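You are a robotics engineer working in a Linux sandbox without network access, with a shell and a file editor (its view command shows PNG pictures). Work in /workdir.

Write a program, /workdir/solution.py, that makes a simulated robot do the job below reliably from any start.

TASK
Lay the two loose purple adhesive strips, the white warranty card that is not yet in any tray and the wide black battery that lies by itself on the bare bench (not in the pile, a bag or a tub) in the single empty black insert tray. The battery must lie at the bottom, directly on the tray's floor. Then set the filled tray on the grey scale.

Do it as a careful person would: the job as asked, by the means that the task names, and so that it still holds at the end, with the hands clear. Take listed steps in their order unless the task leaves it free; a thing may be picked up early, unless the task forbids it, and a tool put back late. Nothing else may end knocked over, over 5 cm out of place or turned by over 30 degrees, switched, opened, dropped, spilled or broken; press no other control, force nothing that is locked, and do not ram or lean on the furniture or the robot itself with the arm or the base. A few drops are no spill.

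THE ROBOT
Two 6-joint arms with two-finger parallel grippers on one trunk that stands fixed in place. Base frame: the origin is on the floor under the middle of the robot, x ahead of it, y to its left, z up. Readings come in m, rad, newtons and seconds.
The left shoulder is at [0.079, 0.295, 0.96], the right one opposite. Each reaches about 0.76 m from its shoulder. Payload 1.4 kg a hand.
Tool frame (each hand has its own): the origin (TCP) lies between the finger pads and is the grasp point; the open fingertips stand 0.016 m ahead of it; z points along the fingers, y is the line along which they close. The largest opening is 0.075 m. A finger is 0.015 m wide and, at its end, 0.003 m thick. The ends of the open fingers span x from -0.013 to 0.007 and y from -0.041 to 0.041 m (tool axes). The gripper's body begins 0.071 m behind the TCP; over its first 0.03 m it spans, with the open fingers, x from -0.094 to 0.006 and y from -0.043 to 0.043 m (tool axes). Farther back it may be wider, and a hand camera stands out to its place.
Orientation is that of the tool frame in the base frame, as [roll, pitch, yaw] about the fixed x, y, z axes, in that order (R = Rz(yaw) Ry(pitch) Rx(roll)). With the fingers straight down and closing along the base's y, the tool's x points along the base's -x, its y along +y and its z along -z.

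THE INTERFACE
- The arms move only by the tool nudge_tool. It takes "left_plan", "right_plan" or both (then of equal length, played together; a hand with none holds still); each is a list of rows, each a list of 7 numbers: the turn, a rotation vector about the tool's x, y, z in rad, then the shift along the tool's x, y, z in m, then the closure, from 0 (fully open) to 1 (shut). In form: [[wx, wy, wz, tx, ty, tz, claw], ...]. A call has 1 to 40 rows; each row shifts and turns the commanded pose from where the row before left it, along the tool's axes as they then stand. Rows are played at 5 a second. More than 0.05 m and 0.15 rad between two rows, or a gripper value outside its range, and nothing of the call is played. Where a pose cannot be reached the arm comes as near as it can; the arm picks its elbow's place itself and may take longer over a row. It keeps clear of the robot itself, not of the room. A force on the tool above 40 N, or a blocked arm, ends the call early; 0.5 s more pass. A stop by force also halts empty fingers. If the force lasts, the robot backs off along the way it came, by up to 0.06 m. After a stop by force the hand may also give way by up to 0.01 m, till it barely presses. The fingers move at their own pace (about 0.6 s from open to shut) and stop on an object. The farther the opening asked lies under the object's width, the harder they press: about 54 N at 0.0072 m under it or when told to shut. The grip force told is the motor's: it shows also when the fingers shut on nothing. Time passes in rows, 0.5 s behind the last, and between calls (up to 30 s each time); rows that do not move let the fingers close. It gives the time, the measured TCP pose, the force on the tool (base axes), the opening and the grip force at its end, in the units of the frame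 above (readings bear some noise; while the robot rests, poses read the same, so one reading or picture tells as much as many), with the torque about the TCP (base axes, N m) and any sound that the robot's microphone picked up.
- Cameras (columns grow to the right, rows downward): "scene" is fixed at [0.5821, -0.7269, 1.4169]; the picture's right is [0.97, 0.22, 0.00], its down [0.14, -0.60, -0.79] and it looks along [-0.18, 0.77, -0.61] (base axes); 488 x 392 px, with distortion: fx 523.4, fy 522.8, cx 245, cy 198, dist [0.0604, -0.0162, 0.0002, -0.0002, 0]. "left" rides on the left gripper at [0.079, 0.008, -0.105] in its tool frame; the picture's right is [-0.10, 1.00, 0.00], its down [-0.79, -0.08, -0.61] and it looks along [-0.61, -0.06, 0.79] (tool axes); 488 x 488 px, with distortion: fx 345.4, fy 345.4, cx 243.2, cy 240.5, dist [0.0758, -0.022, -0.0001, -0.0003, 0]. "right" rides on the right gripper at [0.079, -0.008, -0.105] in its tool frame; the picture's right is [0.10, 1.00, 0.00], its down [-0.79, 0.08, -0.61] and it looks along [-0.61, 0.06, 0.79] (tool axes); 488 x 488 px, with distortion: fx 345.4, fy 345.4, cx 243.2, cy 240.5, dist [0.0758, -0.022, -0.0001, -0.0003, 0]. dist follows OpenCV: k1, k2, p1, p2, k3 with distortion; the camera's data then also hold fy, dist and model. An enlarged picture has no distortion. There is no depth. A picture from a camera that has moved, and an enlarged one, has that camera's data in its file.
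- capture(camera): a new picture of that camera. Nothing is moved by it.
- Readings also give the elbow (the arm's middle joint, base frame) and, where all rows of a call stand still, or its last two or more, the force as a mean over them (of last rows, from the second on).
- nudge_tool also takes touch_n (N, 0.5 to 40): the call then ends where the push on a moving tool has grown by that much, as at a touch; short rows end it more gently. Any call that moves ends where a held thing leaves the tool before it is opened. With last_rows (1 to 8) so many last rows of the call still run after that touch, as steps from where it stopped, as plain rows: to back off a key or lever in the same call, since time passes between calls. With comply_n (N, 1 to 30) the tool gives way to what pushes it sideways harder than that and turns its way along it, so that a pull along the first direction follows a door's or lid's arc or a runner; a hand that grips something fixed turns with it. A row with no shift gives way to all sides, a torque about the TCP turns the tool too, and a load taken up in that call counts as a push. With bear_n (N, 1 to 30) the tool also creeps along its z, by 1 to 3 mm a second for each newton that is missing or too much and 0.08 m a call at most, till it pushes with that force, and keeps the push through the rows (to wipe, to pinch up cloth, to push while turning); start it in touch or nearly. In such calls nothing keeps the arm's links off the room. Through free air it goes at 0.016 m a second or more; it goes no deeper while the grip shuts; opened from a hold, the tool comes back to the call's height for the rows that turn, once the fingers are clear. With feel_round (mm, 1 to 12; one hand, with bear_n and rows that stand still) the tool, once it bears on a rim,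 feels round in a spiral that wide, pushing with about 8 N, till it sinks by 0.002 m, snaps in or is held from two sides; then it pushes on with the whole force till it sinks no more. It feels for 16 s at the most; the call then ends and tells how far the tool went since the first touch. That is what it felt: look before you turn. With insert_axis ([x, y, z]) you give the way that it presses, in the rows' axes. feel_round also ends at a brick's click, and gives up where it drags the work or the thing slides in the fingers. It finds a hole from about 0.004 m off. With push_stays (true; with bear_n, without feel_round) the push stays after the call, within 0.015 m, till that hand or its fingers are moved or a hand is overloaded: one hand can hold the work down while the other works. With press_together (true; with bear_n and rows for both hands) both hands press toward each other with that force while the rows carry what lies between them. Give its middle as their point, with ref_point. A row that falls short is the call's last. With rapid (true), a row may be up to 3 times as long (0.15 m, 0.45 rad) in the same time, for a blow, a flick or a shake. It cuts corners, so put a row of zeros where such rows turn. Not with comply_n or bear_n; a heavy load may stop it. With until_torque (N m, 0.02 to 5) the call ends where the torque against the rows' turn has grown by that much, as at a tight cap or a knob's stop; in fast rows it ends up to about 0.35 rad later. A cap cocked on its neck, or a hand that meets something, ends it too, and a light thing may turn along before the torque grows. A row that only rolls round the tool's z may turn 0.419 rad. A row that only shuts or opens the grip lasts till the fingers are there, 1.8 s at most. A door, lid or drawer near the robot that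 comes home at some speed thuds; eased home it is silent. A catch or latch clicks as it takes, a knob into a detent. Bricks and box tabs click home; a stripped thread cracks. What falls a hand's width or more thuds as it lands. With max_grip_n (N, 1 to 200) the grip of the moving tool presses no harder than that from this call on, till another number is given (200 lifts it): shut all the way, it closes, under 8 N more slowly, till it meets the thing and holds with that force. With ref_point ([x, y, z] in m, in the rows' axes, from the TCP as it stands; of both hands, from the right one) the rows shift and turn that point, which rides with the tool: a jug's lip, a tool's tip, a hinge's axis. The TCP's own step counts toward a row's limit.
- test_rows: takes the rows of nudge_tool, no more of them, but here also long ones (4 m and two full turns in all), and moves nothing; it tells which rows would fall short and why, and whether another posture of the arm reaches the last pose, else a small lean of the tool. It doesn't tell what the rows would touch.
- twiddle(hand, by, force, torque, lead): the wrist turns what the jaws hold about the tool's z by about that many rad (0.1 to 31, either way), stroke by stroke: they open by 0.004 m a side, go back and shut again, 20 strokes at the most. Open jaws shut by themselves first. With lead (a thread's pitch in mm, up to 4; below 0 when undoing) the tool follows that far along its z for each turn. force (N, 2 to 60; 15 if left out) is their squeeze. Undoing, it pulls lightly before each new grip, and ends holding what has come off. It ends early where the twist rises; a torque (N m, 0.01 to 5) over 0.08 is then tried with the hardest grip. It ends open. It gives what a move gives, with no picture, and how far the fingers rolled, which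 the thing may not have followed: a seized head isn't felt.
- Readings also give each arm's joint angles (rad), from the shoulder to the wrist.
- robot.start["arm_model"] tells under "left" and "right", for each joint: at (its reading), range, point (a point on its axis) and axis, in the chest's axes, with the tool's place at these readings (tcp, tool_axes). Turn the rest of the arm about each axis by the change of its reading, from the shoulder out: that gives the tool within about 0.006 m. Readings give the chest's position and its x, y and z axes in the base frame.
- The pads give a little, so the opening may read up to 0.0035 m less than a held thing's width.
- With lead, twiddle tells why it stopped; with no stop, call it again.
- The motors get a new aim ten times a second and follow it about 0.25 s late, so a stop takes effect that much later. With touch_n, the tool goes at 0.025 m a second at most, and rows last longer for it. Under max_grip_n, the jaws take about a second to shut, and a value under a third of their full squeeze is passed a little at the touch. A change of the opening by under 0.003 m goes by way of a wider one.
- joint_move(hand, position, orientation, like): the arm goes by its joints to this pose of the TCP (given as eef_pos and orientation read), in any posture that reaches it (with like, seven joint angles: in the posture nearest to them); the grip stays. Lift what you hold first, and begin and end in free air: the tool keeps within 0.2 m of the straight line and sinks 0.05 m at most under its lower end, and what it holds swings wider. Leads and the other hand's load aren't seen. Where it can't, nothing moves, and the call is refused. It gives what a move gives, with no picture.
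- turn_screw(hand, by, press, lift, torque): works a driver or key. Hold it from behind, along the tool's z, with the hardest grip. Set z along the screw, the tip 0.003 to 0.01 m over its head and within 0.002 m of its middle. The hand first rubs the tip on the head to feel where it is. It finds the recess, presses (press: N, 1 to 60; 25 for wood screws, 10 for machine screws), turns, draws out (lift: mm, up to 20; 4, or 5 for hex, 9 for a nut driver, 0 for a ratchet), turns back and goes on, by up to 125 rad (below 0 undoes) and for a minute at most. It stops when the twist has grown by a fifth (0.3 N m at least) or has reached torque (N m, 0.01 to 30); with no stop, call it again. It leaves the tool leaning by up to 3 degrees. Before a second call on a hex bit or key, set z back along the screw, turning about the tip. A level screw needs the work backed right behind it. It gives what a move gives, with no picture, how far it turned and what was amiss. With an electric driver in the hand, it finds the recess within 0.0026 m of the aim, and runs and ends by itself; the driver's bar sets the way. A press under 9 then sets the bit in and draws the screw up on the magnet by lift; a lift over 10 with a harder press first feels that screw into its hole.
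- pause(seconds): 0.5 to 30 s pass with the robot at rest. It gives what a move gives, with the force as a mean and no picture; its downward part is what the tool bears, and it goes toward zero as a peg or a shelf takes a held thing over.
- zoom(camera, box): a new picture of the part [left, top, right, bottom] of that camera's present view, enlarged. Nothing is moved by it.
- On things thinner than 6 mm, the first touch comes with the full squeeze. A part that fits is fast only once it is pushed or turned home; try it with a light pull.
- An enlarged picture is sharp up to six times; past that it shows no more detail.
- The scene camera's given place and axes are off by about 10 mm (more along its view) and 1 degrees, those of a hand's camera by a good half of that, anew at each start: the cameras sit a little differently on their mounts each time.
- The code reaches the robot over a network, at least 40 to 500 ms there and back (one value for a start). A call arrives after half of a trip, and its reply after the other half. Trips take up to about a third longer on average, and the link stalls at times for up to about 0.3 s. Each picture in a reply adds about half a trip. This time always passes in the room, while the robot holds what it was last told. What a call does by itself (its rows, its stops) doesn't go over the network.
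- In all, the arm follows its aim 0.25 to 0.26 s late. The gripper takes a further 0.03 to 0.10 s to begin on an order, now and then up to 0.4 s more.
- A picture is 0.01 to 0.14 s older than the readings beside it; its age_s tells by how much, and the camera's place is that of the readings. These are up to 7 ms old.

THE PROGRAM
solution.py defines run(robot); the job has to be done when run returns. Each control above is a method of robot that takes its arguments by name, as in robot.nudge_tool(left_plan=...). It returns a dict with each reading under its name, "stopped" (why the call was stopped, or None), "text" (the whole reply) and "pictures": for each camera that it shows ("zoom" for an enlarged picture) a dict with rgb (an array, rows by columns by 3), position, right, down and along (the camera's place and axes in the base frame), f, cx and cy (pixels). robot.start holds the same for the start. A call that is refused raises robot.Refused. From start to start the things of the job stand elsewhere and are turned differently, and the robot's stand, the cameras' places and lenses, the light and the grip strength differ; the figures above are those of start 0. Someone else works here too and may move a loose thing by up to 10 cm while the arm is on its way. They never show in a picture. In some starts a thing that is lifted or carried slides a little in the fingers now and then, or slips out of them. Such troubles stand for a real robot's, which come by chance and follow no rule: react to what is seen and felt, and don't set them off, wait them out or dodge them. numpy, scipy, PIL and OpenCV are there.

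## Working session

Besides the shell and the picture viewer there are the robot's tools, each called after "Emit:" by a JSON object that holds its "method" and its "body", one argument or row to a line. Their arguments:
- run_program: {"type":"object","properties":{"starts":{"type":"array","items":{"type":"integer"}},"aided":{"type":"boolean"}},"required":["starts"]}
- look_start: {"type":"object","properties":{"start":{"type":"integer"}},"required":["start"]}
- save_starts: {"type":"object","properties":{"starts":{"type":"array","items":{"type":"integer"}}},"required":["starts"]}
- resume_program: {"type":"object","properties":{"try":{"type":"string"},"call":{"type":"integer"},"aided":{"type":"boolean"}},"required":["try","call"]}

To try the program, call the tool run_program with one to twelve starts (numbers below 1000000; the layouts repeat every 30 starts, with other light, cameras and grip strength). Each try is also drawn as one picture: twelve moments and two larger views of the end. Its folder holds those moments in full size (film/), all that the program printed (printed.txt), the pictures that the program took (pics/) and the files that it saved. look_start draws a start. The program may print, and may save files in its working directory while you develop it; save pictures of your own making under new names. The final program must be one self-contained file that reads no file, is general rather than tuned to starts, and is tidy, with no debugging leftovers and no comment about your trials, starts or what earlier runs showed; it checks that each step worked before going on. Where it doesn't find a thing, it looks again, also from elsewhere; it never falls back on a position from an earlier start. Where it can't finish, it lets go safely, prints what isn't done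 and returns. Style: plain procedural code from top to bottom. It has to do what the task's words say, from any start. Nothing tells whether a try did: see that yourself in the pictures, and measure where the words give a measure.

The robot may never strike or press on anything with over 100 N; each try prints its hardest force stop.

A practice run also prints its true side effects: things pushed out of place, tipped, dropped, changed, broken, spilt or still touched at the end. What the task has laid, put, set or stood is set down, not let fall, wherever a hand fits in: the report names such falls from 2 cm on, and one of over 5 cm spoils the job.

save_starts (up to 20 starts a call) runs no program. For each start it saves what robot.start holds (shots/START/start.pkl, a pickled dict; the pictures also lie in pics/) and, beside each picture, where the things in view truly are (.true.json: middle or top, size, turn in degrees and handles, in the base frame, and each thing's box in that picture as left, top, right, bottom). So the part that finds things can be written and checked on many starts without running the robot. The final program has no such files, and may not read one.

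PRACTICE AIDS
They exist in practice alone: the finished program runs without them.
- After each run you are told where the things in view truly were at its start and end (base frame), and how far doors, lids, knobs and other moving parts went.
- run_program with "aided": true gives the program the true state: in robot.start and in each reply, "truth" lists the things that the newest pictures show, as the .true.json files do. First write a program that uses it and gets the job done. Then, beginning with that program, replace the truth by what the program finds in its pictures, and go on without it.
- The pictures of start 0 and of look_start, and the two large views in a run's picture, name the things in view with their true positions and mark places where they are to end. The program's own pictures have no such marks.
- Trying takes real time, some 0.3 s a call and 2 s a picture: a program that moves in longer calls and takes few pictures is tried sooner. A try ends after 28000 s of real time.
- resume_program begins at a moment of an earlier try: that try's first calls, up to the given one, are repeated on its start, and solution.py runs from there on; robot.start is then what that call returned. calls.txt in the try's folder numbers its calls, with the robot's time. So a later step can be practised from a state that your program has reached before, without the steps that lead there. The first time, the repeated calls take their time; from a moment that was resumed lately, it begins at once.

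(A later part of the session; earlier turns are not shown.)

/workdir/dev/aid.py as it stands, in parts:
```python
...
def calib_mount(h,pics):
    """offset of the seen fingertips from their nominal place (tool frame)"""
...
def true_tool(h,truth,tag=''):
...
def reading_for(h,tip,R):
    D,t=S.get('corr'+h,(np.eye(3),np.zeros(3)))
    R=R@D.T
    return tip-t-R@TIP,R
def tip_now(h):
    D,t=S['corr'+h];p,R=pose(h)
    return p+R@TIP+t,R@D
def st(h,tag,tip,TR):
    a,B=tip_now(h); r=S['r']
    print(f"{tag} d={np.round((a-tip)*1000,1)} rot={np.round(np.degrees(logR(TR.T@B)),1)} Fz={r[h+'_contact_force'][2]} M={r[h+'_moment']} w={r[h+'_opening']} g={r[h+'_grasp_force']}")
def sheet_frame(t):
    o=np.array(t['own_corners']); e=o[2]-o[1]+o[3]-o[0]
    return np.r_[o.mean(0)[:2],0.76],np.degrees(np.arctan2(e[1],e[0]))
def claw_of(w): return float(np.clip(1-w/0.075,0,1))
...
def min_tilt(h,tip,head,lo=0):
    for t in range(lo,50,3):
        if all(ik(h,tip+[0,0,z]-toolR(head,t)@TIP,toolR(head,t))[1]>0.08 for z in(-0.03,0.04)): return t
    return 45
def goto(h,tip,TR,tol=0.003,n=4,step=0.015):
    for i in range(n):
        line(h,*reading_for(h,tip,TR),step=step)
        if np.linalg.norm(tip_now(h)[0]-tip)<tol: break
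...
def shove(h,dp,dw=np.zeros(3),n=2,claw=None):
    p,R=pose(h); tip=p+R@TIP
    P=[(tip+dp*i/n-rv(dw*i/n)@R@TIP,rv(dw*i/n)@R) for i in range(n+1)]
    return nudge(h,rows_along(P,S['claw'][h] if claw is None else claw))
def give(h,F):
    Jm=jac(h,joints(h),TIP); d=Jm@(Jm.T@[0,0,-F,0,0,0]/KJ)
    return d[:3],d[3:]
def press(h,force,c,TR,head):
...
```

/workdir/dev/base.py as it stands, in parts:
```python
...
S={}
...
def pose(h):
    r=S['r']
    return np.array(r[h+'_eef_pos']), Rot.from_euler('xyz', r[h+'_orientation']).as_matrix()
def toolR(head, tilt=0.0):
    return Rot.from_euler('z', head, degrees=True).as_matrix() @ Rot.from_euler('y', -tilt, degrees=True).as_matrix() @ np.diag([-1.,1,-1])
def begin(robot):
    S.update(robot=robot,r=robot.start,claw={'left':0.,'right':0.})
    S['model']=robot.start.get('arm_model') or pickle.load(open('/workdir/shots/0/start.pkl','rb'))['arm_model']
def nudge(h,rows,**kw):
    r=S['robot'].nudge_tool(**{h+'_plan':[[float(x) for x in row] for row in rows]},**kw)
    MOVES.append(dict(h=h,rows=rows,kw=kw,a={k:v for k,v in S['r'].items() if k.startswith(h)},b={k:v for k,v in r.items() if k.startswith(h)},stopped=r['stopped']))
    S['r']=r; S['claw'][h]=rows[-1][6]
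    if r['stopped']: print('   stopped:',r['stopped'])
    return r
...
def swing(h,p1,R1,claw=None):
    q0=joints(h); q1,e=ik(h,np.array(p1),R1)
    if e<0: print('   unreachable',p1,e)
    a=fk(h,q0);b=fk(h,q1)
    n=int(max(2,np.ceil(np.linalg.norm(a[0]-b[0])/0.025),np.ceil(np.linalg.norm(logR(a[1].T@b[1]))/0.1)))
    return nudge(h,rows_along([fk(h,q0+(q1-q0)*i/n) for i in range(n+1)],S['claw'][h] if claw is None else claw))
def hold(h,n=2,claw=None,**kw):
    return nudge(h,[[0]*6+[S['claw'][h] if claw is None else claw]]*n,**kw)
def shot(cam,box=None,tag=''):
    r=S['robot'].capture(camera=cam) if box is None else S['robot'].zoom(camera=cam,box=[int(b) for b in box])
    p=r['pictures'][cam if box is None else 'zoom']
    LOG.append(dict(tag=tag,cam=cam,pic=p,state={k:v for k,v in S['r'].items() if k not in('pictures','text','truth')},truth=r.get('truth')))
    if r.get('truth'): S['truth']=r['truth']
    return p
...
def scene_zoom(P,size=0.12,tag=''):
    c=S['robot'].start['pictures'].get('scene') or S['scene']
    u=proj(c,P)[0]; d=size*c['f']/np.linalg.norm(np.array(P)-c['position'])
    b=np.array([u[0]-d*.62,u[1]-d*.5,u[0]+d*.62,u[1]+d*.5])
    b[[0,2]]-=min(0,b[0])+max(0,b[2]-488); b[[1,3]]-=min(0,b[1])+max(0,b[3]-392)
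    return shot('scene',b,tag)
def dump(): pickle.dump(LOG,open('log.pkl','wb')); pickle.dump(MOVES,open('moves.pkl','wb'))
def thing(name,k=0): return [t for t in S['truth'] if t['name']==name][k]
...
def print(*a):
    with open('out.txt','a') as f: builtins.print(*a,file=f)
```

```bash
cd /workdir && cat dev/vis0.py dev/aid.py dev/e2.py dev/e3.py
```

```text
def greenness(rgb):
    f=rgb.astype(np.float32)
    return (f[...,1]-np.maximum(f[...,0],f[...,2]))/(f[...,1]+20)
def unproj(c,uv):
    x=(np.atleast_2d(uv)-[c['cx'],c['cy']])/[c['f'],c.get('fy',c['f'])]
    if 'dist' in c:
        k=c['dist'];d=x
        for _ in range(6):
            r2=(x**2).sum(1,keepdims=True); x=d/(1+k[0]*r2+k[1]*r2**2)
    return np.c_[x,np.ones(len(x))]
def axes(c): return np.array([c['right'],c['down'],c['along']]).T
def moved(c,w,t,about=None):
    about=c['position'] if about is None else about
    R=rv(w); A=R@axes(c)
    return dict(c,position=about+R@(c['position']-about)+t,right=A[:,0],down=A[:,1],along=A[:,2])
def sample(im,uv):
    uv=uv.astype(np.float32)
    return cv2.remap(im,uv[...,0],uv[...,1],cv2.INTER_LINEAR,borderMode=cv2.BORDER_CONSTANT,borderValue=(np.nan,)*4)
def true_edges(truth,c):
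    E=[]
    for t in truth:
        if 'own_corners' in t: q=np.array(t['own_corners'])[:,:2]; z0=z1=0.76; m=0.1
        elif t['name'] in('wide battery','insert tray'):
            a=np.radians(t['yaw']);u=np.array([np.cos(a),np.sin(a)]);v=np.array([-u[1],u[0]])
            q=np.array([t['centre'][:2]+i*u*t['size'][0]/2+j*v*t['size'][1]/2 for i,j in((-1,-1),(1,-1),(1,1),(-1,1))]); z0,z1=0.76,0.76+t['size'][2]; m=0.12
        else: continue
        ce=q.mean(0)
        for a,b in zip(q,np.roll(q,-1,0)):
            n=np.array([b[1]-a[1],a[0]-b[0]]);n/=np.linalg.norm(n)
            if n@(a-ce)<0:n=-n
            z=z0 if n@(c['position'][:2]-a)>0 else z1
            if t['name']=='insert tray' and z==z0: continue
            k=int(np.linalg.norm(b-a)/0.004)
            for s in np.linspace(m,1-m,k): E.append([*(a+s*(b-a)),z,*n,0])
    return np.array(E)
def find_edges(c,E,reach):
    P,N=E[:,:3],E[:,3:]
    T=np.cross(N,[0,0,1.])
    front=(P-c['position'])@c['along']>0.03
    u=proj(c,P);t=proj(c,P+T*1e-3)-u;t/=np.linalg.norm(t,axis=1,keepdims=True)
    n=np.c_[t[:,1],-t[:,0]]; n*=np.sign(((proj(c,P+N*1e-3)-u)*n).sum(1))[:,None]
    s=np.arange(-reach-4,reach+4.01,0.5)
    im=c['rgb'].astype(np.float32)
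    prof=np.mean([sample(im,u[:,None]+s[None,:,None]*n[:,None]+k*t[:,None]) for k in(-1,0,1)],0)
    g=greenness(prof); g=np.nan_to_num(np.clip(g,0,0.25),nan=0)
    bad=np.isnan(prof).any((1,2))
    step=np.array([g[:,i+2:i+8].mean(1)-g[:,i-7:i-1].mean(1) for i in range(8,len(s)-8)]).T
    k=np.argmax(step-0.0005*np.abs(s[8:-8]),1); ok=front&~bad&(step.max(1)>0.1); k+=8
    out=np.zeros(len(E))
    for i in np.where(ok)[0]:
        w=prof[i,k[i]-8:k[i]+9]; a=w[:3].mean(0);b=w[-3:].mean(0); d=b-a
        x=np.clip((w-a)@d/(d@d),0,1)
        out[i]=s[k[i]]+0.5*(8.5-x.sum())
    return ok,u+out[:,None]*n,n
def true_cam(c,truth,start=None):
    c=c if start is None else start
    for reach in(22,12,6,3,3):
        E=true_edges(truth,c); ok,m,n=find_edges(c,E,reach)
        if ok.sum()<15: return None,0,0
        f=lambda x:np.r_[((proj(moved(c,x[:3],x[3:]),E[ok,:3])-m[ok])*n[ok]).sum(1),x[:3]/0.05,x[3:]/0.01]
        x=least_squares(f,np.zeros(6),loss='cauchy',f_scale=max(1,reach/5),x_scale=[1,1,1,.2,.2,.2]).x
        r=f(x)[:-6]; c=moved(c,x[:3],x[3:])
    return c,np.median(np.abs(r)),ok.sum()
def find_tip(g,u):
    """topmost point of the non-green wedge near u"""
    x0,y0=int(u[0])-40,int(u[1])-35
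    w=cv2.resize(cv2.GaussianBlur(g[y0:y0+90,x0:x0+80],(0,0),0.7),None,fx=4,fy=4,interpolation=cv2.INTER_LINEAR)
    fin=np.percentile(w[-40:],20); bg=np.median(w[:60])
    if bg-fin<0.12: return None
    n,lab,st,_=cv2.connectedComponentsWithStats(cv2.morphologyEx((w<fin+0.4*(bg-fin)).astype(np.uint8),cv2.MORPH_OPEN,np.ones((5,5))))
    k=np.argmax(np.bincount(lab[-1],minlength=n)[1:])+1
    ys,xs=np.nonzero(lab==k); top=ys.min()
    if top<8 or np.ptp(xs[ys<top+16])>60: return None
    return np.array([x0+(xs[ys<top+12].mean()+.5)/4-.5,y0+top/4-.5])
TIP=np.array([0.003,0,0.016])
def calib_mount(h,pics):
    """offset of the seen fingertips from their nominal place (tool frame)"""
    p,R=pose(h);c=pics[-1]
    g=np.max([cv2.GaussianBlur(greenness(k['rgb']),(0,0),0.6) for k in pics],0)
    T=[find_tip(g,proj(c,p+R@[0.003,sy*0.039,0.016])[0]) for sy in(-1,1)]
    mount=R.T@(c['position']-p)
    D=unproj(c,np.array(T))@axes(c).T@R; sep=0.078
    f=lambda x:np.r_[x[3]*D[0]+mount-(x[:3]+rv(x[5]*D.mean(0))@[0,-sep/2,0]),x[4]*D[1]+mount-(x[:3]+rv(x[5]*D.mean(0))@[0,sep/2,0])]
    x=least_squares(f,[0,0,0.016,.14,.14,0]).x
    S['mount'+h]=(x[:3]-TIP,rv(x[5]*D.mean(0))); print('mount',x[:3]*1000,np.degrees(x[5]))
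def true_tool(h,truth,tag=''):
    c=shot(h,tag=tag);p,R=pose(h); best=None
    D0,t0=S.get('corr'+h+'cam',(np.eye(3),np.zeros(3)))
    for w in [(0,0,0),(0,.04,0),(0,-.04,0),(.04,0,0),(-.04,0,0)]:
        c2,r,n=true_cam(c,truth,moved(moved(c,R@logR(D0),R@t0,p),R@w,np.zeros(3),p))
        if c2 is not None and (best is None or n/(r+.3)>best[2]/(best[1]+.3)): best=(c2,r,n)
    c2,r,n=best
    D=axes(c2)@axes(c).T; tcp=c2['position']+D@(p-c['position'])
    S['corr'+h+'cam']=(R.T@D@R,R.T@(tcp-p))
    off,Rm=S['mount'+h]
    tip=tcp+D@R@(TIP+off); Rt=D@R@Rm
    S['corr'+h]=(R.T@Rt,tip-(p+R@TIP))
    print(f'  true {tag}: n={n} r={r:.2f} rot',np.degrees(logR(R.T@Rt)),'tip off',S['corr'+h][1]*1000)
    return tip,Rt
def reading_for(h,tip,R):
    D,t=S.get('corr'+h,(np.eye(3),np.zeros(3)))
    R=R@D.T
    return tip-t-R@TIP,R
def tip_now(h):
    D,t=S['corr'+h];p,R=pose(h)
    return p+R@TIP+t,R@D
def st(h,tag,tip,TR):
    a,B=tip_now(h); r=S['r']
    print(f"{tag} d={np.round((a-tip)*1000,1)} rot={np.round(np.degrees(logR(TR.T@B)),1)} Fz={r[h+'_contact_force'][2]} M={r[h+'_moment']} w={r[h+'_opening']} g={r[h+'_grasp_force']}")
def sheet_frame(t):
    o=np.array(t['own_corners']); e=o[2]-o[1]+o[3]-o[0]
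    return np.r_[o.mean(0)[:2],0.76],np.degrees(np.arctan2(e[1],e[0]))
def claw_of(w): return float(np.clip(1-w/0.075,0,1))
def tr(name):
    for t in S['truth']:
        if t['name']==name: print('   TRUTH',name,t.get('centre'),t.get('own_corners'),t.get('top_z'),t.get('lies_open'),t.get('tilt'),t.get('yaw'))
def min_tilt(h,tip,head,lo=0):
    for t in range(lo,50,3):
        if all(ik(h,tip+[0,0,z]-toolR(head,t)@TIP,toolR(head,t))[1]>0.08 for z in(-0.03,0.04)): return t
    return 45
def goto(h,tip,TR,tol=0.003,n=4,step=0.015):
    for i in range(n):
        line(h,*reading_for(h,tip,TR),step=step)
        if np.linalg.norm(tip_now(h)[0]-tip)<tol: break
KJ=np.array([130,130,130,60,20,20.])
def shove(h,dp,dw=np.zeros(3),n=2,claw=None):
    p,R=pose(h); tip=p+R@TIP
    P=[(tip+dp*i/n-rv(dw*i/n)@R@TIP,rv(dw*i/n)@R) for i in range(n+1)]
    return nudge(h,rows_along(P,S['claw'][h] if claw is None else claw))
def give(h,F):
    Jm=jac(h,joints(h),TIP); d=Jm@(Jm.T@[0,0,-F,0,0,0]/KJ)
    return d[:3],d[3:]
def press(h,force,c,TR,head):
    ax=np.array([np.cos(np.radians(head)),np.sin(np.radians(head)),0])
    step=1.0;last=0
    for i in range(12):
        F=S['r'][h+'_contact_force'][2]; M=ax@S['r'][h+'_moment']
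        lean=M/max(F,1)/0.039 if F>force*0.6 else 0
        st(h,f'   p{i} lean={lean:.2f}',c,TR)
        if F>force-1.5 and abs(lean)<0.4: break
        if lean*last<0: step*=0.6
        last=lean or last
        dp,dw=give(h,np.clip(force-F,-3,6))
        shove(h,dp,dw+ax*np.radians(step*np.clip(lean,-1,1)),n=3)
def pinch(h,name,k,dhead,w0,force,w,roll=0,tilt=None,pics=False,**kw):
    def get(): return sorted([t for t in S['r']['truth'] if t['name']==name],key=lambda t:t['centre'][0])[k]
    def tr(tag):
        t=get(); o=np.array(t['own_corners']); print('     TRUTH',tag,t['centre'],'sides',np.round(1000*np.linalg.norm(o-np.roll(o,1,0),axis=1)),'z',o[:,2],t['top_z'],t['lies_open'])
    c,yaw=sheet_frame(get()); head=yaw+dhead
    tilt=min_tilt(h,c,head) if tilt is None else tilt
    TR=toolR(head,tilt); TR=rv(toolR(head)[:,0]*np.radians(roll))@TR
    print('PINCH',name,k,'dhead',dhead,'tilt',tilt,'w0',w0,'force',force,'w',w,'roll',roll,kw)
    swing(h,*reading_for(h,c+[0,0,0.03],TR),claw=claw_of(w0))
    true_tool(h,[t for t in S['r']['truth'] if t.get('top_z',0)<0.763],'low')
    goto(h,c+[0,0,0.012],TR); goto(h,c+[0,0,0.003],TR); st(h,'  3',c,TR)
    press(h,force,c,TR,head)
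    nudge(h,[[0]*6+[claw_of(x)] for x in np.linspace(w0,w,6)[1:]]+[[0]*6+[claw_of(w)]]); st(h,'  shut',c,TR)
    shove(h,*give(h,-force),n=3); st(h,'  ease',c,TR)
    goto(h,c+[0,0,0.035],TR,tol=0.01,step=0.01); tr('up')
    goto(h,c+[0,0,0.003],TR,step=0.01)
    hold(h,4,claw_of(0.072))
    goto(h,c+[0,0,0.04],TR,tol=0.01)
def run(robot):
    begin(robot); S['truth']=robot.start['truth']; h='left'
    card,cy=sheet_frame(thing('warranty card'))
    pics=[robot.start['pictures'][h]]
    swing(h,card+[-0.09,0,0.14],toolR(-20,10)); pics.append(shot(h))
    swing(h,card+[-0.06,0.03,0.1],toolR(-40,5)); pics.append(shot(h))
    calib_mount(h,pics); true_tool(h,S['truth'])
    pinch(h,'adhesive strip',1,-90,0.075,9,0.044,0)
    pinch(h,'adhesive strip',1,-90,0.075,9,0.044,1.5)
    pinch(h,'adhesive strip',1,-90,0.075,9,0.044,-1.5)
    pinch(h,'adhesive strip',0,-90,0.075,9,0.044,1.5)
    pinch(h,'adhesive strip',0,-90,0.075,9,0.044,-1.5)
    pinch(h,'warranty card',0,0,0.075,9,0.053,1.5)
    pinch(h,'warranty card',0,0,0.075,9,0.053,-1.5)
    dump()
def run(robot):
    begin(robot); S['truth']=robot.start['truth']; h='right'
    tray=np.array(thing('insert tray')['centre']); sc=np.array(thing('check scale')['centre']); bat=np.array(thing('wide battery')['centre'])
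    scene_zoom(tray,0.17); scene_zoom(sc,0.2); scene_zoom(bat,0.1)
    def aim(P,size):
        c=shot(h); u=proj(c,P)[0]; u=np.clip(u,size,488-size); shot(h,[u[0]-size,u[1]-size,u[0]+size,u[1]+size])
    swing(h,bat+[-0.05,-0.05,0.15],toolR(30,10)); shot(h)
    swing(h,tray+[-0.06,-0.07,0.05],toolR(45,35)); aim(tray+[0.03,-0.08,0],70)
    swing(h,tray+[0.1,-0.1,0.04],toolR(135,30)); aim(tray+[0.065,-0.065,0],90)
    swing(h,tray+[-0.0,-0.04,0.12],toolR(45,10)); shot(h)
    swing(h,tray+[-0.035,-0.035,0.05],toolR(-45,20)); shot(h)
    swing(h,tray+[-0.035,-0.035,0.12],toolR(-45,20))
    swing(h,sc+[-0.06,0,0.13],toolR(0,20)); shot(h)
    swing(h,sc+[-0.02,0,0.06],toolR(-10,30)); shot(h)
    dump()
```

```bash
cd /workdir && cat tools/mont.py tools/sheet.py tools/list.py; ls runs/011_start7 runs/011_start7/pics runs/010_start27; cat shots/7/pics/000_scene.true.json | python3 -c "
import json,sys
d=json.load(sys.stdin)
print(type(d))
for t in (d if isinstance(d,list) else d['things']): print(t)
" | cut -c1-420
```

```text
import sys,cv2,numpy as np,os
sys.path.insert(0,'/workdir/tools')
from sheet import sheet
out=sys.argv[1]; cols=int(sys.argv[2]); sc=float(sys.argv[3])
ims=[]
for f in sys.argv[4:]:
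    im=cv2.imread(f)[...,::-1].copy()
    if sc!=1: im=cv2.resize(im,None,fx=sc,fy=sc,interpolation=cv2.INTER_AREA if sc<1 else cv2.INTER_CUBIC)
    p=f.split('/'); cv2.putText(im,(p[-3].split('_')[-1]+' ' if len(p)>2 else '')+p[-1][:-4],(4,14),0,0.45,(255,255,0),1)
    ims.append(im)
sheet(ims,cols,out)
import pickle,sys,numpy as np,cv2
def sheet(ims,cols,path):
    h=max(i.shape[0] for i in ims); w=max(i.shape[1] for i in ims)
    rows=(len(ims)+cols-1)//cols
    o=np.zeros((rows*h,cols*w,3),np.uint8)
    for k,i in enumerate(ims):
        r,c=divmod(k,cols); o[r*h:r*h+i.shape[0],c*w:c*w+i.shape[1]]=i
    cv2.imwrite(path,o[...,::-1])
if __name__=='__main__':
    for b in range(0,30,12):
        ims=[]
        for s in range(b,min(b+12,40)):
            d=pickle.load(open(f'shots/{s}/start.pkl','rb'))
            im=d['pictures']['scene']['rgb'].copy()
            cv2.putText(im,str(s),(5,20),0,0.7,(255,255,0),2)
            ims.append(im)
        sheet(ims,4,f'view/scene{b}.png')
import json,numpy as np,pickle,sys
other=set()
for s in range(int(sys.argv[1]),int(sys.argv[2])):
    T={}
    for c in ['scene','left','right']:
        for t in json.load(open(f'/workdir/shots/{s}/pics/000_{c}.true.json'))['things']:
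            k=(t['name'],tuple(t.get('centre',t.get('top',[0]))))
            T.setdefault(k,(t,[]))[1].append(c[0])
    out=[]
    for (n,c),(t,cs) in sorted(T.items()):
        if n in('phone battery','insert'): continue
        if 'own_corners' in t:
            o=np.array(t['own_corners']); e1=o[1]-o[0]; e2=o[2]-o[1]
            out.append(f"{n.split()[-1]} {c[0]:.3f},{c[1]:.3f} {np.linalg.norm(e1)*1000:.0f}x{np.linalg.norm(e2)*1000:.0f} y{np.degrees(np.arctan2(e2[1],e2[0])):.0f}")
        elif 'size' in t and 'yaw' in t: out.append(f"{n.split()[-1]} {c[0]:.3f},{c[1]:.3f} {[int(round(1000*x)) for x in t['size']]} y{t['yaw']:.0f} z{t['foot_top_z'][0]}")
        else: other.add(json.dumps(t))
    d=pickle.load(open(f'/workdir/shots/{s}/start.pkl','rb'))
    print(s,' | '.join(out), d['pictures']['scene']['position'])
for o in list(other)[:10]: print(o)
runs/010_start27:
calls.txt
film
film.png
log.pkl
moves.pkl
out.txt
pics
printed.txt
solution.py

runs/011_start7:
calls.txt
film
film.png
log.pkl
moves.pkl
pics
printed.txt
solution.py

runs/011_start7/pics:
000_left.json
000_left.png
000_right.json
000_right.png
000_scene.json
000_scene.png
001_zoom.json
001_zoom.png
002_zoom.json
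002_zoom.png
003_zoom.json
003_zoom.png
005_right.json
005_right.png
008_right.json
008_right.png
009_zoom.json
009_zoom.png
011_right.json
011_right.png
013_zoom.json
013_zoom.png
015_right.json
015_right.png
017_right.json
017_right.png
021_right.json
021_right.png
024_right.json
024_right.png
<class 'dict'>
{'name': 'wide battery', 'centre': [0.445, -0.021, 0.762], 'size': [0.098, 0.056, 0.004], 'yaw': -45.0, 'tilt': 0, 'foot_top_z': [0.76, 0.764], 'box': [243, 233, 298, 265]}
{'name': 'insert', 'top': [0.324, 0.115, 0.762], 'size': [0.166, 0.083], 'yaw': -45.0}
{'name': 'adhesive strip', 'centre': [0.499, 0.145, 0.76], 'corners': [[0.511, 0.174, 0.76], [0.467, 0.139, 0.76], [0.486, 0.116, 0.76], [0.53, 0.151, 0.76]], 'top_z': 0.76, 'own_corners': [[0.467, 0.139, 0.76], [0.486, 0.116, 0.76], [0.53, 0.151, 0.76], [0.511, 0.174, 0.76]], 'lies_open': 1.0, 'box': [268, 198, 292, 212]}
{'name': 'adhesive strip', 'centre': [0.534, 0.117, 0.76], 'corners': [[0.564, 0.128, 0.76], [0.541, 0.148, 0.76], [0.504, 0.105, 0.76], [0.527, 0.086, 0.76]], 'top_z': 0.76, 'own_corners': [[0.504, 0.105, 0.76], [0.527, 0.086, 0.76], [0.564, 0.128, 0.76], [0.541, 0.148, 0.76]], 'lies_open': 1.0, 'box': [287, 203, 309, 217]}
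{'name': 'warranty card', 'centre': [0.453, 0.198, 0.76], 'corners': [[0.5, 0.205, 0.76], [0.451, 0.246, 0.76], [0.405, 0.191, 0.76], [0.454, 0.15, 0.76]], 'top_z': 0.76, 'own_corners': [[0.405, 0.191, 0.76], [0.454, 0.15, 0.76], [0.5, 0.205, 0.76], [0.451, 0.246, 0.76]], 'lies_open': 1.0, 'box': [239, 185, 276, 205]}
{'name': 'insert tray', 'centre': [0.325, 0.113, 0.767], 'size': [0.187, 0.1, 0.014], 'yaw': -45.0, 'tilt': 0, 'foot_top_z': [0.76, 0.773], 'box': [164, 193, 253, 243]}
{'name': 'check scale', 'centre': [0.569, -0.184, 0.769], 'size': [0.16, 0.17, 0.018], 'yaw': 101.0, 'tilt': 0, 'foot_top_z': [0.76, 0.778], 'box': [297, 256, 424, 338]}
{'name': 'phone battery', 'centre': [0.531, 0.405, 0.821], 'size': [0.088, 0.037, 0.005], 'yaw': -173.0, 'tilt': 0, 'foot_top_z': [0.819, 0.823], 'box': [258, 131, 292, 142]}
{'name': 'phone battery', 'centre': [0.533, 0.406, 0.816], 'size': [0.088, 0.037, 0.005], 'yaw': -170.0, 'tilt': 0, 'foot_top_z': [0.814, 0.819], 'box': [258, 138, 292, 143]}
{'name': 'phone battery', 'centre': [0.532, 0.401, 0.807], 'size': [0.088, 0.037, 0.005], 'yaw': -165.0, 'tilt': 0, 'foot_top_z': [0.805, 0.809], 'box': [258, 140, 292, 147]}
{'name': 'phone battery', 'centre': [0.533, 0.405, 0.812], 'size': [0.088, 0.037, 0.005], 'yaw': -169.0, 'tilt': 0, 'foot_top_z': [0.809, 0.814], 'box': [259, 138, 293, 145]}
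{'name': 'phone battery', 'centre': [0.536, 0.403, 0.803], 'size': [0.088, 0.037, 0.005], 'yaw': -164.0, 'tilt': 0, 'foot_top_z': [0.8, 0.805], 'box': [264, 141, 293, 149]}
{'name': 'phone battery', 'centre': [0.535, 0.398, 0.794], 'size': [0.088, 0.037, 0.005], 'yaw': -156.0, 'tilt': 0, 'foot_top_z': [0.791, 0.796], 'box': [259, 144, 292, 153]}
{'name': 'phone battery', 'centre': [0.536, 0.402, 0.798], 'size': [0.088, 0.037, 0.005], 'yaw': -163.0, 'tilt': 0, 'foot_top_z': [0.796, 0.8], 'box': [259, 143, 293, 150]}
{'name': 'phone battery', 'centre': [0.536, 0.396, 0.789], 'size': [0.088, 0.037, 0.005], 'yaw': -157.0, 'tilt': 0, 'foot_top_z': [0.787, 0.791], 'box': [260, 146, 293, 155]}
{'name': 'phone battery', 'centre': [0.536, 0.394, 0.785], 'size': [0.088, 0.037, 0.005], 'yaw': -157.0, 'tilt': 0, 'foot_top_z': [0.782, 0.787], 'box': [260, 147, 293, 156]}
```

View /workdir/start0/pics/000_scene.png

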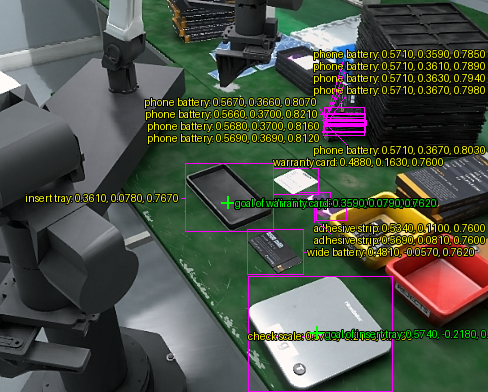

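```bash
cd /workdir && python3 tools/mont.py view/m.png 3 1 runs/011_start7/pics/{001_zoom,009_zoom,011_right,013_zoom,021_right,024_right}.png
```

```text
(no output)
```

View /workdir/view/m.png

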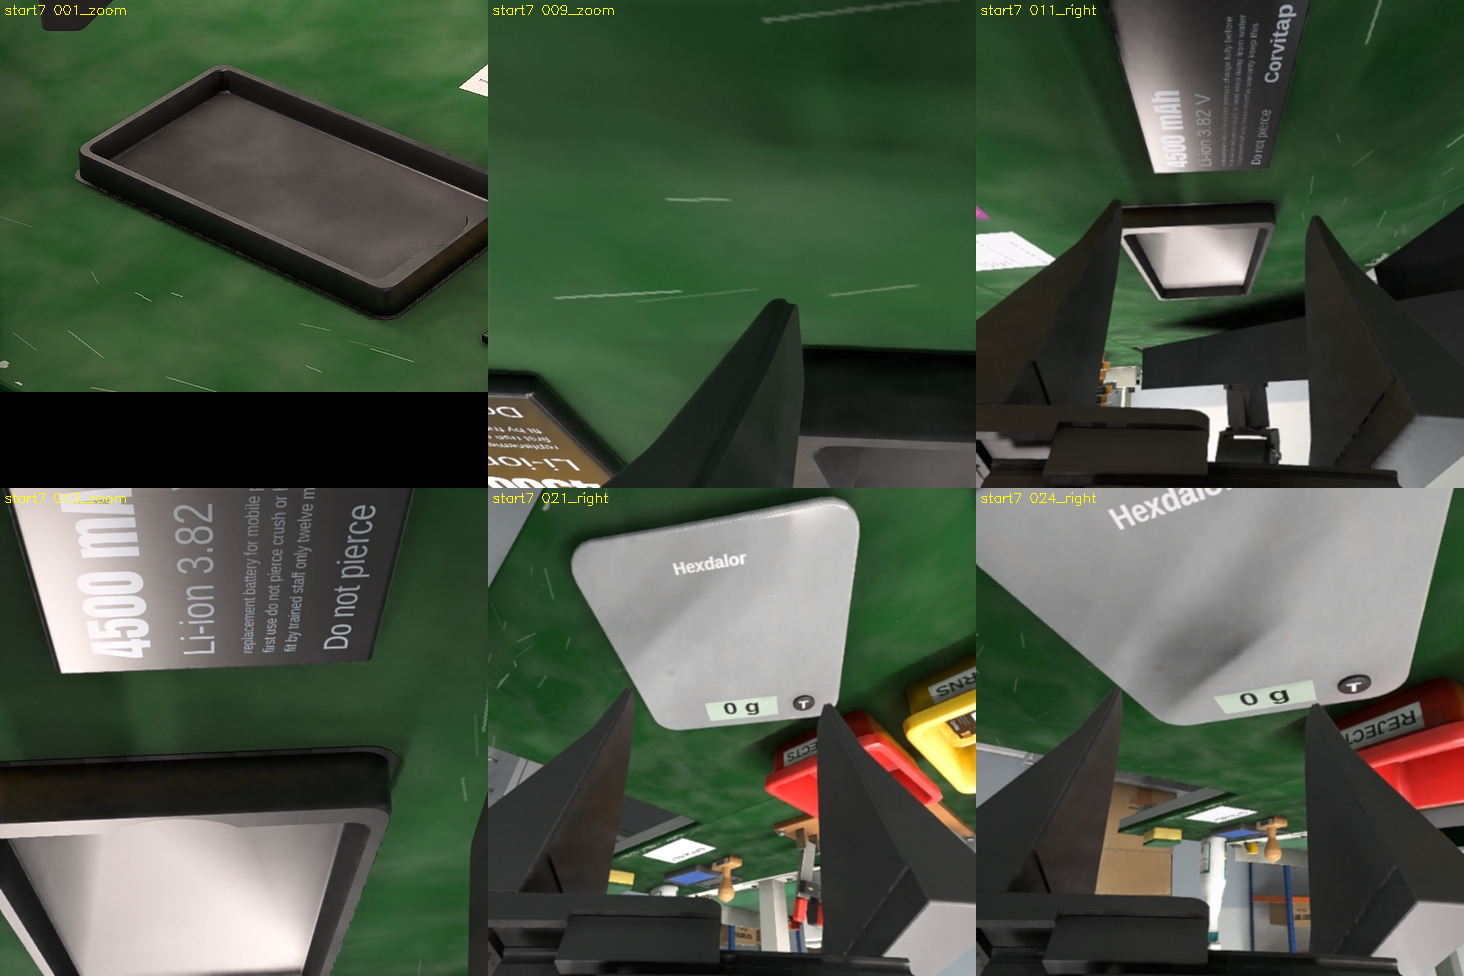

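```bash
cd /workdir && cat > dev/e4.py <<'EOF'
def get(name,k=0): return sorted([t for t in S['r']['truth'] if t['name']==name],key=lambda t:t['centre'][0])[k]
def flat(): return [t for t in S['r']['truth'] if t['name']=='wide battery' and t['centre'][2]<0.763 or 'own_corners' in t and t['top_z']<0.763]
def tell(tag):
    for t in S['r']['truth']:
        if t['name'] in('wide battery','insert tray','warranty card','adhesive strip'):
            print('      ',tag,t['name'],t['centre'],t.get('yaw'),t.get('tilt'),t.get('foot_top_z'),t.get('top_z'))
def hv(head): return np.array([np.cos(np.radians(head)),np.sin(np.radians(head)),0])
def place(h,spot,head,tilt,wopen,zc=0.79):
    TR=toolR(head,tilt)
    a=tip_now(h)[0]; goto(h,np.r_[a[:2],zc],tip_now(h)[1],tol=0.006)
    swing(h,*reading_for(h,np.r_[spot[:2],zc],TR)); goto(h,np.r_[spot[:2],zc],TR); shot(h,tag='over')
    goto(h,spot+[0,0,0.004],TR,step=0.008); st(h,' low',spot,TR)
    for i in range(5):
        if S['r'][h+'_contact_force'][2]>4: break
        shove(h,*give(h,3),n=2); st(h,' touch',spot,TR)
    hold(h,3,claw_of(wopen)); shot(h,tag='released')
    goto(h,spot+[0,0,0.04],TR,tol=0.008,step=0.01); shot(h,tag='after'); tell('placed')
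def pick(h,c,head,tilt,force,w,firm=False):
    TR=toolR(head,tilt)
    swing(h,*reading_for(h,c+[0,0,0.035],TR),claw=0)
    true_tool(h,flat(),'low')
    goto(h,c+[0,0,0.012],TR); goto(h,c+[0,0,0.003],TR); st(h,'  3',c,TR)
    press(h,force,c,TR,head)
    nudge(h,[[0]*6+[claw_of(x)] for x in np.linspace(0.075,w,6)[1:]]+[[0]*6+[claw_of(w)]]); st(h,'  shut',c,TR)
    shove(h,*give(h,-max(0,S['r'][h+'_contact_force'][2])),n=3); st(h,'  ease',c,TR)
    goto(h,c+[0,0,0.03],TR,tol=0.008,step=0.01); shot(h,tag='held'); st(h,'  up',c,TR); tell('up')
def run(robot):
    begin(robot); S['truth']=robot.start['truth']; h='left'
    card,cy=sheet_frame(thing('warranty card')); tray=np.array(thing('insert tray')['centre']); sc=np.array(thing('check scale')['centre']); bat=np.array(thing('wide battery')['centre'])
    home={k:pose(k) for k in('left','right')}
    pics=[robot.start['pictures'][h]]
    swing(h,card+[-0.09,0,0.14],toolR(-20,10)); pics.append(shot(h))
    swing(h,card+[-0.06,0.0,0.1],toolR(-40,5)); pics.append(shot(h))
    calib_mount(h,pics); true_tool(h,flat())
    bat[2]=0.76; tilt=min_tilt(h,bat,-45); print('battery tilt',tilt)
    pick(h,bat,-45,tilt,5,0.045)
    mid=np.r_[thing('insert')['top'][:2],0.762]
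    place(h,mid,-45,tilt,0.064)
    swing(h,*reading_for(h,mid+[0,0,0.06],toolR(-20,10)),claw=0)
    tilt=min_tilt(h,card,cy); pick(h,card,cy,tilt,9,0.053)
    place(h,mid+[0,0,0.0045],-45,tilt,0.070)
    for k,d in((1,0.018),(0,-0.018)):
        ss=[t for t in S['r']['truth'] if t['name']=='adhesive strip' and t['top_z']<0.763] or [t for t in robot.start['truth'] if t['name']=='adhesive strip']
        c,yaw=sheet_frame(sorted(ss,key=lambda t:t['centre'][0])[0]); tilt=min_tilt(h,c,yaw-90,20)
        pick(h,c,yaw-90,tilt,9,0.044)
        place(h,mid+[0,0,0.005]+d*hv(-45),-45,tilt,0.064)
    shot(h); swing(h,*home[h]); scene_zoom(tray,0.17)
    h='right'; pics=[robot.start['pictures'][h]]
    swing(h,bat+[-0.05,-0.05,0.15],toolR(30,10)); pics.append(shot(h))
    swing(h,tray+[0,-0.05,0.12],toolR(45,10)); pics.append(shot(h))
    calib_mount(h,pics)
    dump()
EOF
cat dev/base.py dev/vis0.py dev/aid.py dev/e4.py > solution.py
```

```text
(no output)
```

Emit:
{"method": "run_program", "body": {
  "starts": [7],
  "aided": true
}}

```text
start 7: the program ran to its end; ended at 153 s after 124 calls; force stops 0; side effects: none; picture: runs/012_start7/film.png
truly, at the start (base frame, m): wide battery middle [0.445, -0.021, 0.762], turned -45.0 degrees; insert top [0.324, 0.115, 0.762], turned -45.0 degrees; adhesive strip middle [0.499, 0.145, 0.76], its own corners [[0.467, 0.139, 0.76], [0.486, 0.116, 0.76], [0.53, 0.151, 0.76], [0.511, 0.174, 0.76]], 100% lying open; adhesive strip middle [0.534, 0.117, 0.76], its own corners [[0.504, 0.105, 0.76], [0.527, 0.086, 0.76], [0.564, 0.128, 0.76], [0.541, 0.148, 0.76]], 100% lying open; warranty card middle [0.453, 0.198, 0.76], its own corners [[0.405, 0.191, 0.76], [0.454, 0.15, 0.76], [0.5, 0.205,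 0.76], [0.451, 0.246, 0.76]], 100% lying open; insert tray middle [0.325, 0.113, 0.767], turned -45.0 degrees; check scale middle [0.569, -0.184, 0.769], turned 101.0 degrees; phone battery middle [0.531, 0.405, 0.821], turned -173.0 degrees; phone battery middle [0.533, 0.406, 0.816], turned -170.0 degrees; phone battery middle [0.532, 0.401, 0.807], turned -165.0 degrees; phone battery middle [0.533, 0.405, 0.812], turned -169.0 degrees; phone battery middle [0.536, 0.403, 0.803], turned -164.0 degrees; phone battery middle [0.535, 0.398, 0.794], turned -156.0 degrees; phone battery middle [0.536, 0.402, 0.798], turned -163.0 degrees; phone battery middle [0.536, 0.396, 0.789], turned -157.0 degrees; phone battery middle [0.536, 0.394, 0.785], turned -157.0 degrees
truly, at the end (base frame, m): wide battery middle [0.312, 0.104, 0.764], turned -47.0 degrees; insert top [0.321, 0.112, 0.762], turned -45.0 degrees; adhesive strip middle [0.325, 0.109, 0.767], its own corners [[0.295, 0.099, 0.768], [0.317, 0.079, 0.769], [0.355, 0.12, 0.766], [0.333, 0.14, 0.766]], 100% lying open; adhesive strip middle [0.312, 0.135, 0.768], its own corners [[0.282, 0.126, 0.769], [0.303, 0.104, 0.768], [0.342, 0.143, 0.765], [0.322, 0.165, 0.765]], 100% lying open; warranty card middle [0.297, 0.12, 0.768], its own corners [[0.294, 0.168, 0.769], [0.249, 0.122, 0.77], [0.3, 0.073, 0.769], [0.345, 0.118, 0.766]], 100% lying open; insert tray middle [0.323, 0.111, 0.767], turned -45.0 degrees; check scale middle [0.569, -0.184, 0.769], turned 101.0 degrees; phone battery middle [0.61, 0.062, 0.765], turned 45.0 degrees; returns tub middle [0.626, 0.046, 0.785], turned -45.0 degrees; phone battery middle [0.531, 0.405, 0.821], turned -173.0 degrees; phone battery middle [0.642, 0.03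, 0.765], turned 46.0 degrees; phone battery middle [0.533, 0.406, 0.816], turned -170.0 degrees; phone battery middle [0.532, 0.401, 0.807], turned -165.0 degrees; phone battery middle [0.533, 0.405, 0.812], turned -169.0 degrees; phone battery middle [0.536, 0.403, 0.803], turned -164.0 degrees; phone battery middle [0.535, 0.398, 0.794], turned -156.0 degrees
truly, parts that move: check scale tare button slides from 0 (shut) to 2 (open) mm: -0 at the start, -0 to -0 on the way, -0 at the end
```

```bash
cd /workdir && cut -c1-200 runs/012_start7/out.txt | head -90; ls runs/012_start7/pics/*.png | wc -l; python3 tools/mont.py view/m.png 5 0.7 $(ls runs/012_start7/pics/*_left.png | sed -n 4,23p)
```

```text
mount [ 6.874   1.4053 13.8907] 0.09695466194906187
  true : n=159 r=0.26 rot [-0.67   -0.537  -4.0908] tip off [-3.2036  3.9912 -0.4944]
battery tilt 9
  true low: n=75 r=0.25 rot [-2.2809 -1.5962 -3.8693] tip off [-6.8121  6.7967  1.6793]
  3 d=[-0.4 -0.5  4.2] rot=[-0.3  0.  -0. ] Fz=2.9 M=[0.12, -0.08, -0.06] w=0.0751 g=0.1
   p0 lean=0.00 d=[-0.4 -0.5  4.2] rot=[-0.3  0.  -0. ] Fz=2.9 M=[0.12, -0.08, -0.06] w=0.0751 g=0.1
   p1 lean=0.00 d=[-0.5 -0.6  4.4] rot=[-0.3 -0.1 -0. ] Fz=1.4 M=[0.09, -0.02, -0.07] w=0.0751 g=0.1
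   p2 lean=1.00 d=[-0.7 -0.2  3.7] rot=[-0.3  0.  -0. ] Fz=4.0 M=[0.13, -0.09, -0.05] w=0.075 g=0.1
   p3 lean=0.79 d=[-0.8 -0.8  3.6] rot=[-0.6 -0.2 -0. ] Fz=5.3 M=[0.11, -0.12, -0.01] w=0.075 g=0.1
   p4 lean=0.09 d=[-0.7 -0.9  3.2] rot=[-1.6 -0.3  0. ] Fz=5.9 M=[0.05, 0.02, -0.06] w=0.075 g=0.3
  shut d=[-0.9 -0.9  2.8] rot=[-1.5 -0.3  0. ] Fz=5.2 M=[-0.03, -0.05, 0.01] w=0.0549 g=55.8
  ease d=[-0.6 -0.8  3.6] rot=[-1.5 -0.  -0.1] Fz=2.9 M=[0.04, -0.03, -0.04] w=0.0549 g=56.1
  up d=[-2.   1.6 22.9] rot=[-0.4  0.8 -0.4] Fz=-1.1 M=[0.01, -0.02, 0.03] w=0.0549 g=56.3
       up wide battery [0.443, -0.02, 0.782] -45.0 2 [0.778, 0.785] None
       up adhesive strip [0.499, 0.145, 0.76] None None None 0.76
       up adhesive strip [0.534, 0.117, 0.76] None None None 0.76
       up warranty card [0.453, 0.198, 0.76] None None None 0.76
       up insert tray [0.325, 0.113, 0.767] -45.0 0 [0.76, 0.773] None
 low d=[-0.4  1.2  2.9] rot=[ 0.1 -0.  -0. ] Fz=2.4 M=[0.01, 0.03, 0.06] w=0.0549 g=55.6
 touch d=[-0.7  0.9  2.8] rot=[ 0.1 -0.   0. ] Fz=1.8 M=[0.04, 0.01, 0.04] w=0.0549 g=55.5
 touch d=[-0.8  1.   2.4] rot=[-0.   0.2  0. ] Fz=4.7 M=[-0.02, -0.08, -0.03] w=0.0549 g=56.1
       placed wide battery [0.324, 0.116, 0.764] -45.0 0 [0.762, 0.766] None
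       placed adhesive strip [0.499, 0.145, 0.76] None None None 0.76
       placed adhesive strip [0.534, 0.117, 0.76] None None None 0.76
       placed warranty card [0.453, 0.198, 0.76] None None None 0.76
       placed insert tray [0.325, 0.113, 0.767] -45.0 0 [0.76, 0.773] None
  true low: n=139 r=0.25 rot [-0.1788 -0.6159 -3.7981] tip off [ 1.0854 -2.4642  0.5069]
  3 d=[0.  0.4 3.4] rot=[-0.2 -0.2 -0.1] Fz=2.4 M=[-0.01, 0.04, 0.05] w=0.075 g=0.0
   p0 lean=0.00 d=[0.  0.4 3.4] rot=[-0.2 -0.2 -0.1] Fz=2.4 M=[-0.01, 0.04, 0.05] w=0.075 g=0.0
   p1 lean=-0.60 d=[-0.6  1.9  0.3] rot=[-0.4 -0.2 -0. ] Fz=6.3 M=[-0.04, -0.16, -0.01] w=0.0747 g=0.1
   p2 lean=-0.49 d=[-0.4  2.1  0.2] rot=[-0.2 -0.1  0. ] Fz=5.6 M=[-0.01, -0.13, 0.01] w=0.0747 g=0.0
   p3 lean=0.85 d=[-0.8  1.7 -0.2] rot=[0.2 0.1 0. ] Fz=8.0 M=[0.21, 0.17, 0.05] w=0.0746 g=0.1
   p4 lean=0.84 d=[-1.   2.2 -0.2] rot=[ 0.1  0.1 -0. ] Fz=8.1 M=[0.21, 0.17, 0.01] w=0.0747 g=0.1
   p5 lean=-1.18 d=[-1.2  2.2 -0.2] rot=[-0.   0.2  0.1] Fz=6.8 M=[-0.13, -0.3, -0.04] w=0.0747 g=0.1
   p6 lean=-0.88 d=[-1.1  2.1 -0.4] rot=[-0.   0.2  0.1] Fz=8.8 M=[-0.11, -0.3, 0.02] w=0.0747 g=0.0
   p7 lean=-0.87 d=[-1.1  2.1 -0.5] rot=[-0.   0.2  0.1] Fz=9.3 M=[-0.11, -0.32, 0.02] w=0.0747 g=0.0
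   p8 lean=-0.07 d=[-0.9  2.  -0.6] rot=[0.1 0.1 0.1] Fz=10.2 M=[0.03, -0.06, -0.04] w=0.0746 g=0.1
  shut d=[-1.6  3.2 -0.4] rot=[ 0.1 -0.1  0.1] Fz=10.0 M=[0.21, 0.1, 0.01] w=0.0512 g=0.9
  ease d=[-1.5  2.4  0.2] rot=[0.3 0.  0.1] Fz=3.4 M=[0.08, -0.01, 0.0] w=0.0514 g=1.7
  up d=[-0.8  0.4 27.8] rot=[-0.6 -0.2  0.4] Fz=-3.2 M=[0.0, -0.03, -0.08] w=0.0526 g=0.2
       up wide battery [0.324, 0.116, 0.764] -45.0 0 [0.762, 0.766] None
       up adhesive strip [0.499, 0.145, 0.76] None None None 0.76
       up adhesive strip [0.534, 0.117, 0.76] None None None 0.76
       up warranty card [0.452, 0.201, 0.798] None None None 0.805
       up insert tray [0.325, 0.113, 0.767] -45.0 0 [0.76, 0.773] None
 low d=[-0.9  0.3  3.5] rot=[ 0.  -0.2  0.2] Fz=2.9 M=[0.09, 0.0, 0.01] w=0.0526 g=0.1
 touch d=[-2.8  1.7  0.5] rot=[0.2 0.3 0.1] Fz=2.2 M=[-0.03, -0.03, -0.03] w=0.0526 g=0.2
 touch d=[-2.7  1.6  0.3] rot=[0.4 0.5 0.1] Fz=2.6 M=[-0.07, -0.06, 0.04] w=0.0525 g=0.1
 touch d=[-2.4  1.6 -0. ] rot=[ 0.5  0.4 -0. ] Fz=5.4 M=[-0.01, 0.0, 0.06] w=0.0525 g=0.0
       placed wide battery [0.317, 0.11, 0.764] -47.0 0 [0.762, 0.766] None
       placed adhesive strip [0.499, 0.145, 0.76] None None None 0.76
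       placed adhesive strip [0.534, 0.117, 0.76] None None None 0.76
       placed warranty card [0.317, 0.122, 0.766] None None None 0.766
       placed insert tray [0.325, 0.113, 0.767] -45.0 0 [0.76, 0.773] None
  true low: n=83 r=0.20 rot [-1.1198  0.5334 -4.1673] tip off [-4.9958  4.4161  0.1604]
  3 d=[ 0.2 -0.2  2.4] rot=[0.1 0.  0.1] Fz=1.9 M=[0.01, 0.06, 0.08] w=0.0746 g=0.0
   p0 lean=0.00 d=[ 0.2 -0.2  2.4] rot=[0.1 0.  0.1] Fz=1.9 M=[0.01, 0.06, 0.08] w=0.0746 g=0.0
   p1 lean=0.94 d=[-0.2  0.4  1.5] rot=[0.1 0.  0.2] Fz=6.5 M=[0.18, -0.16, 0.07] w=0.0745 g=0.0
   p2 lean=-1.05 d=[-0.4 -0.   1.2] rot=[-0.5 -0.1  0.6] Fz=6.5 M=[-0.05, 0.3, -0.1] w=0.0746 g=0.1
   p3 lean=0.80 d=[-0.9  0.3  0.7] rot=[-0.4  0.1  0.5] Fz=7.9 M=[0.13, -0.21, 0.02] w=0.0746 g=0.1
   p4 lean=0.03 d=[-1.   0.   0.8] rot=[-0.5  0.2  0.6] Fz=9.4 M=[0.08, 0.05, -0.01] w=0.0745 g=0.0
   stopped: stopped in row 4 (left hand): the held thing left the tool; the commanded pose is now the measured one
  shut d=[ 1.4 -0.8  2.4] rot=[-0.8 -0.4  0.7] Fz=1.6 M=[0.02, 0.06, -0.09] w=0.0501 g=0.1
  ease d=[ 0.6 -0.4  2.7] rot=[-0.5 -0.3  0.6] Fz=-0.3 M=[0.0, -0.04, 0.0] w=0.0444 g=0.3
  up d=[-2.8  0.9 23.7] rot=[0.1 0.7 0.1] Fz=-2.5 M=[0.03, -0.05, -0.03] w=0.0444 g=0.1
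       up wide battery [0.317, 0.11, 0.764] -47.0 0 [0.762, 0.766] None
       up adhesive strip [0.495, 0.148, 0.791] None None None 0.801
       up adhesive strip [0.534, 0.117, 0.76] None None None 0.76
       up warranty card [0.317, 0.122, 0.766] None None None 0.766
       up insert tray [0.325, 0.113, 0.767] -45.0 0 [0.76, 0.773] None
 low d=[-0.9  0.4  3.3] rot=[-0.1  0.  -0.1] Fz=1.7 M=[0.02, 0.03, 0.04] w=0.0444 g=0.2
 touch d=[-2.2  1.6  1.4] rot=[-0.1  0.3 -0.1] Fz=2.7 M=[-0.07, -0.02, 0.05] w=0.0444 g=0.0
 touch d=[-2.2  1.5  1.2] rot=[-0.1  0.2 -0.1] Fz=3.9 M=[0.01, 0.05, -0.02] w=0.0444 g=0.0
 touch d=[-2.3  1.7  1. ] rot=[-0.   0.4 -0.2] Fz=6.5 M=[-0.05, 0.07, 0.04] w=0.0444 g=0.2
       placed wide battery [0.315, 0.106, 0.764] -48.0 0 [0.762, 0.766] None
       placed adhesive strip [0.329, 0.109, 0.767] None None None 0.767
       placed adhesive strip [0.534, 0.117, 0.76] None None None 0.76
       placed warranty card [0.303, 0.12, 0.766] None None None 0.766
       placed insert tray [0.325, 0.113, 0.767] -45.0 0 [0.76, 0.773] None
  true low: n=41 r=0.11 rot [-1.5169  0.7455 -4.4772] tip off [-5.1341  2.873  -0.2628]
  3 d=[ 1.5 -0.6  2.7] rot=[-0.3 -0.4  0. ] Fz=2.0 M=[0.08, 0.02, 0.08] w=0.075 g=0.1
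   p0 lean=0.00 d=[ 1.5 -0.6  2.7] rot=[-0.3 -0.4  0. ] Fz=2.0 M=[0.08, 0.02, 0.08] w=0.075 g=0.1
   p1 lean=1.08 d=[ 1.  -0.3  1.5] rot=[-0.3 -0.4  0.1] Fz=5.7 M=[0.23, -0.1, 0.03] w=0.075 g=0.0
   p2 lean=-0.19 d=[ 0.4 -0.9  0.9] rot=[-0.8 -0.3  0.4] Fz=9.1 M=[-0.01, 0.09, -0.06] w=0.075 g=0.1
  shut d=[ 0.7 -1.2  1.1] rot=[-0.8 -0.7  0.4] Fz=7.1 M=[-0.05, 0.13, -0.01] w=0.0426 g=1.4
  ease d=[ 2.2 -0.6  1.8] rot=[-0.8 -0.7  0.4] Fz=4.7 M=[0.02, 0.17, 0.08] w=0.047 g=1.1
  up d=[-0.9  0.2 28.6] rot=[0.2 0.5 0.1] Fz=-2.7 M=[0.01, -0.01, 0.04] w=0.0442 g=0.3
       up wide battery [0.315, 0.106, 0.764] -48.0 0 [0.762, 0.766] None
       up adhesive strip [0.329, 0.109, 0.767] None None None 0.767
       up adhesive strip [0.531, 0.119, 0.797] None None None 0.806
30
```

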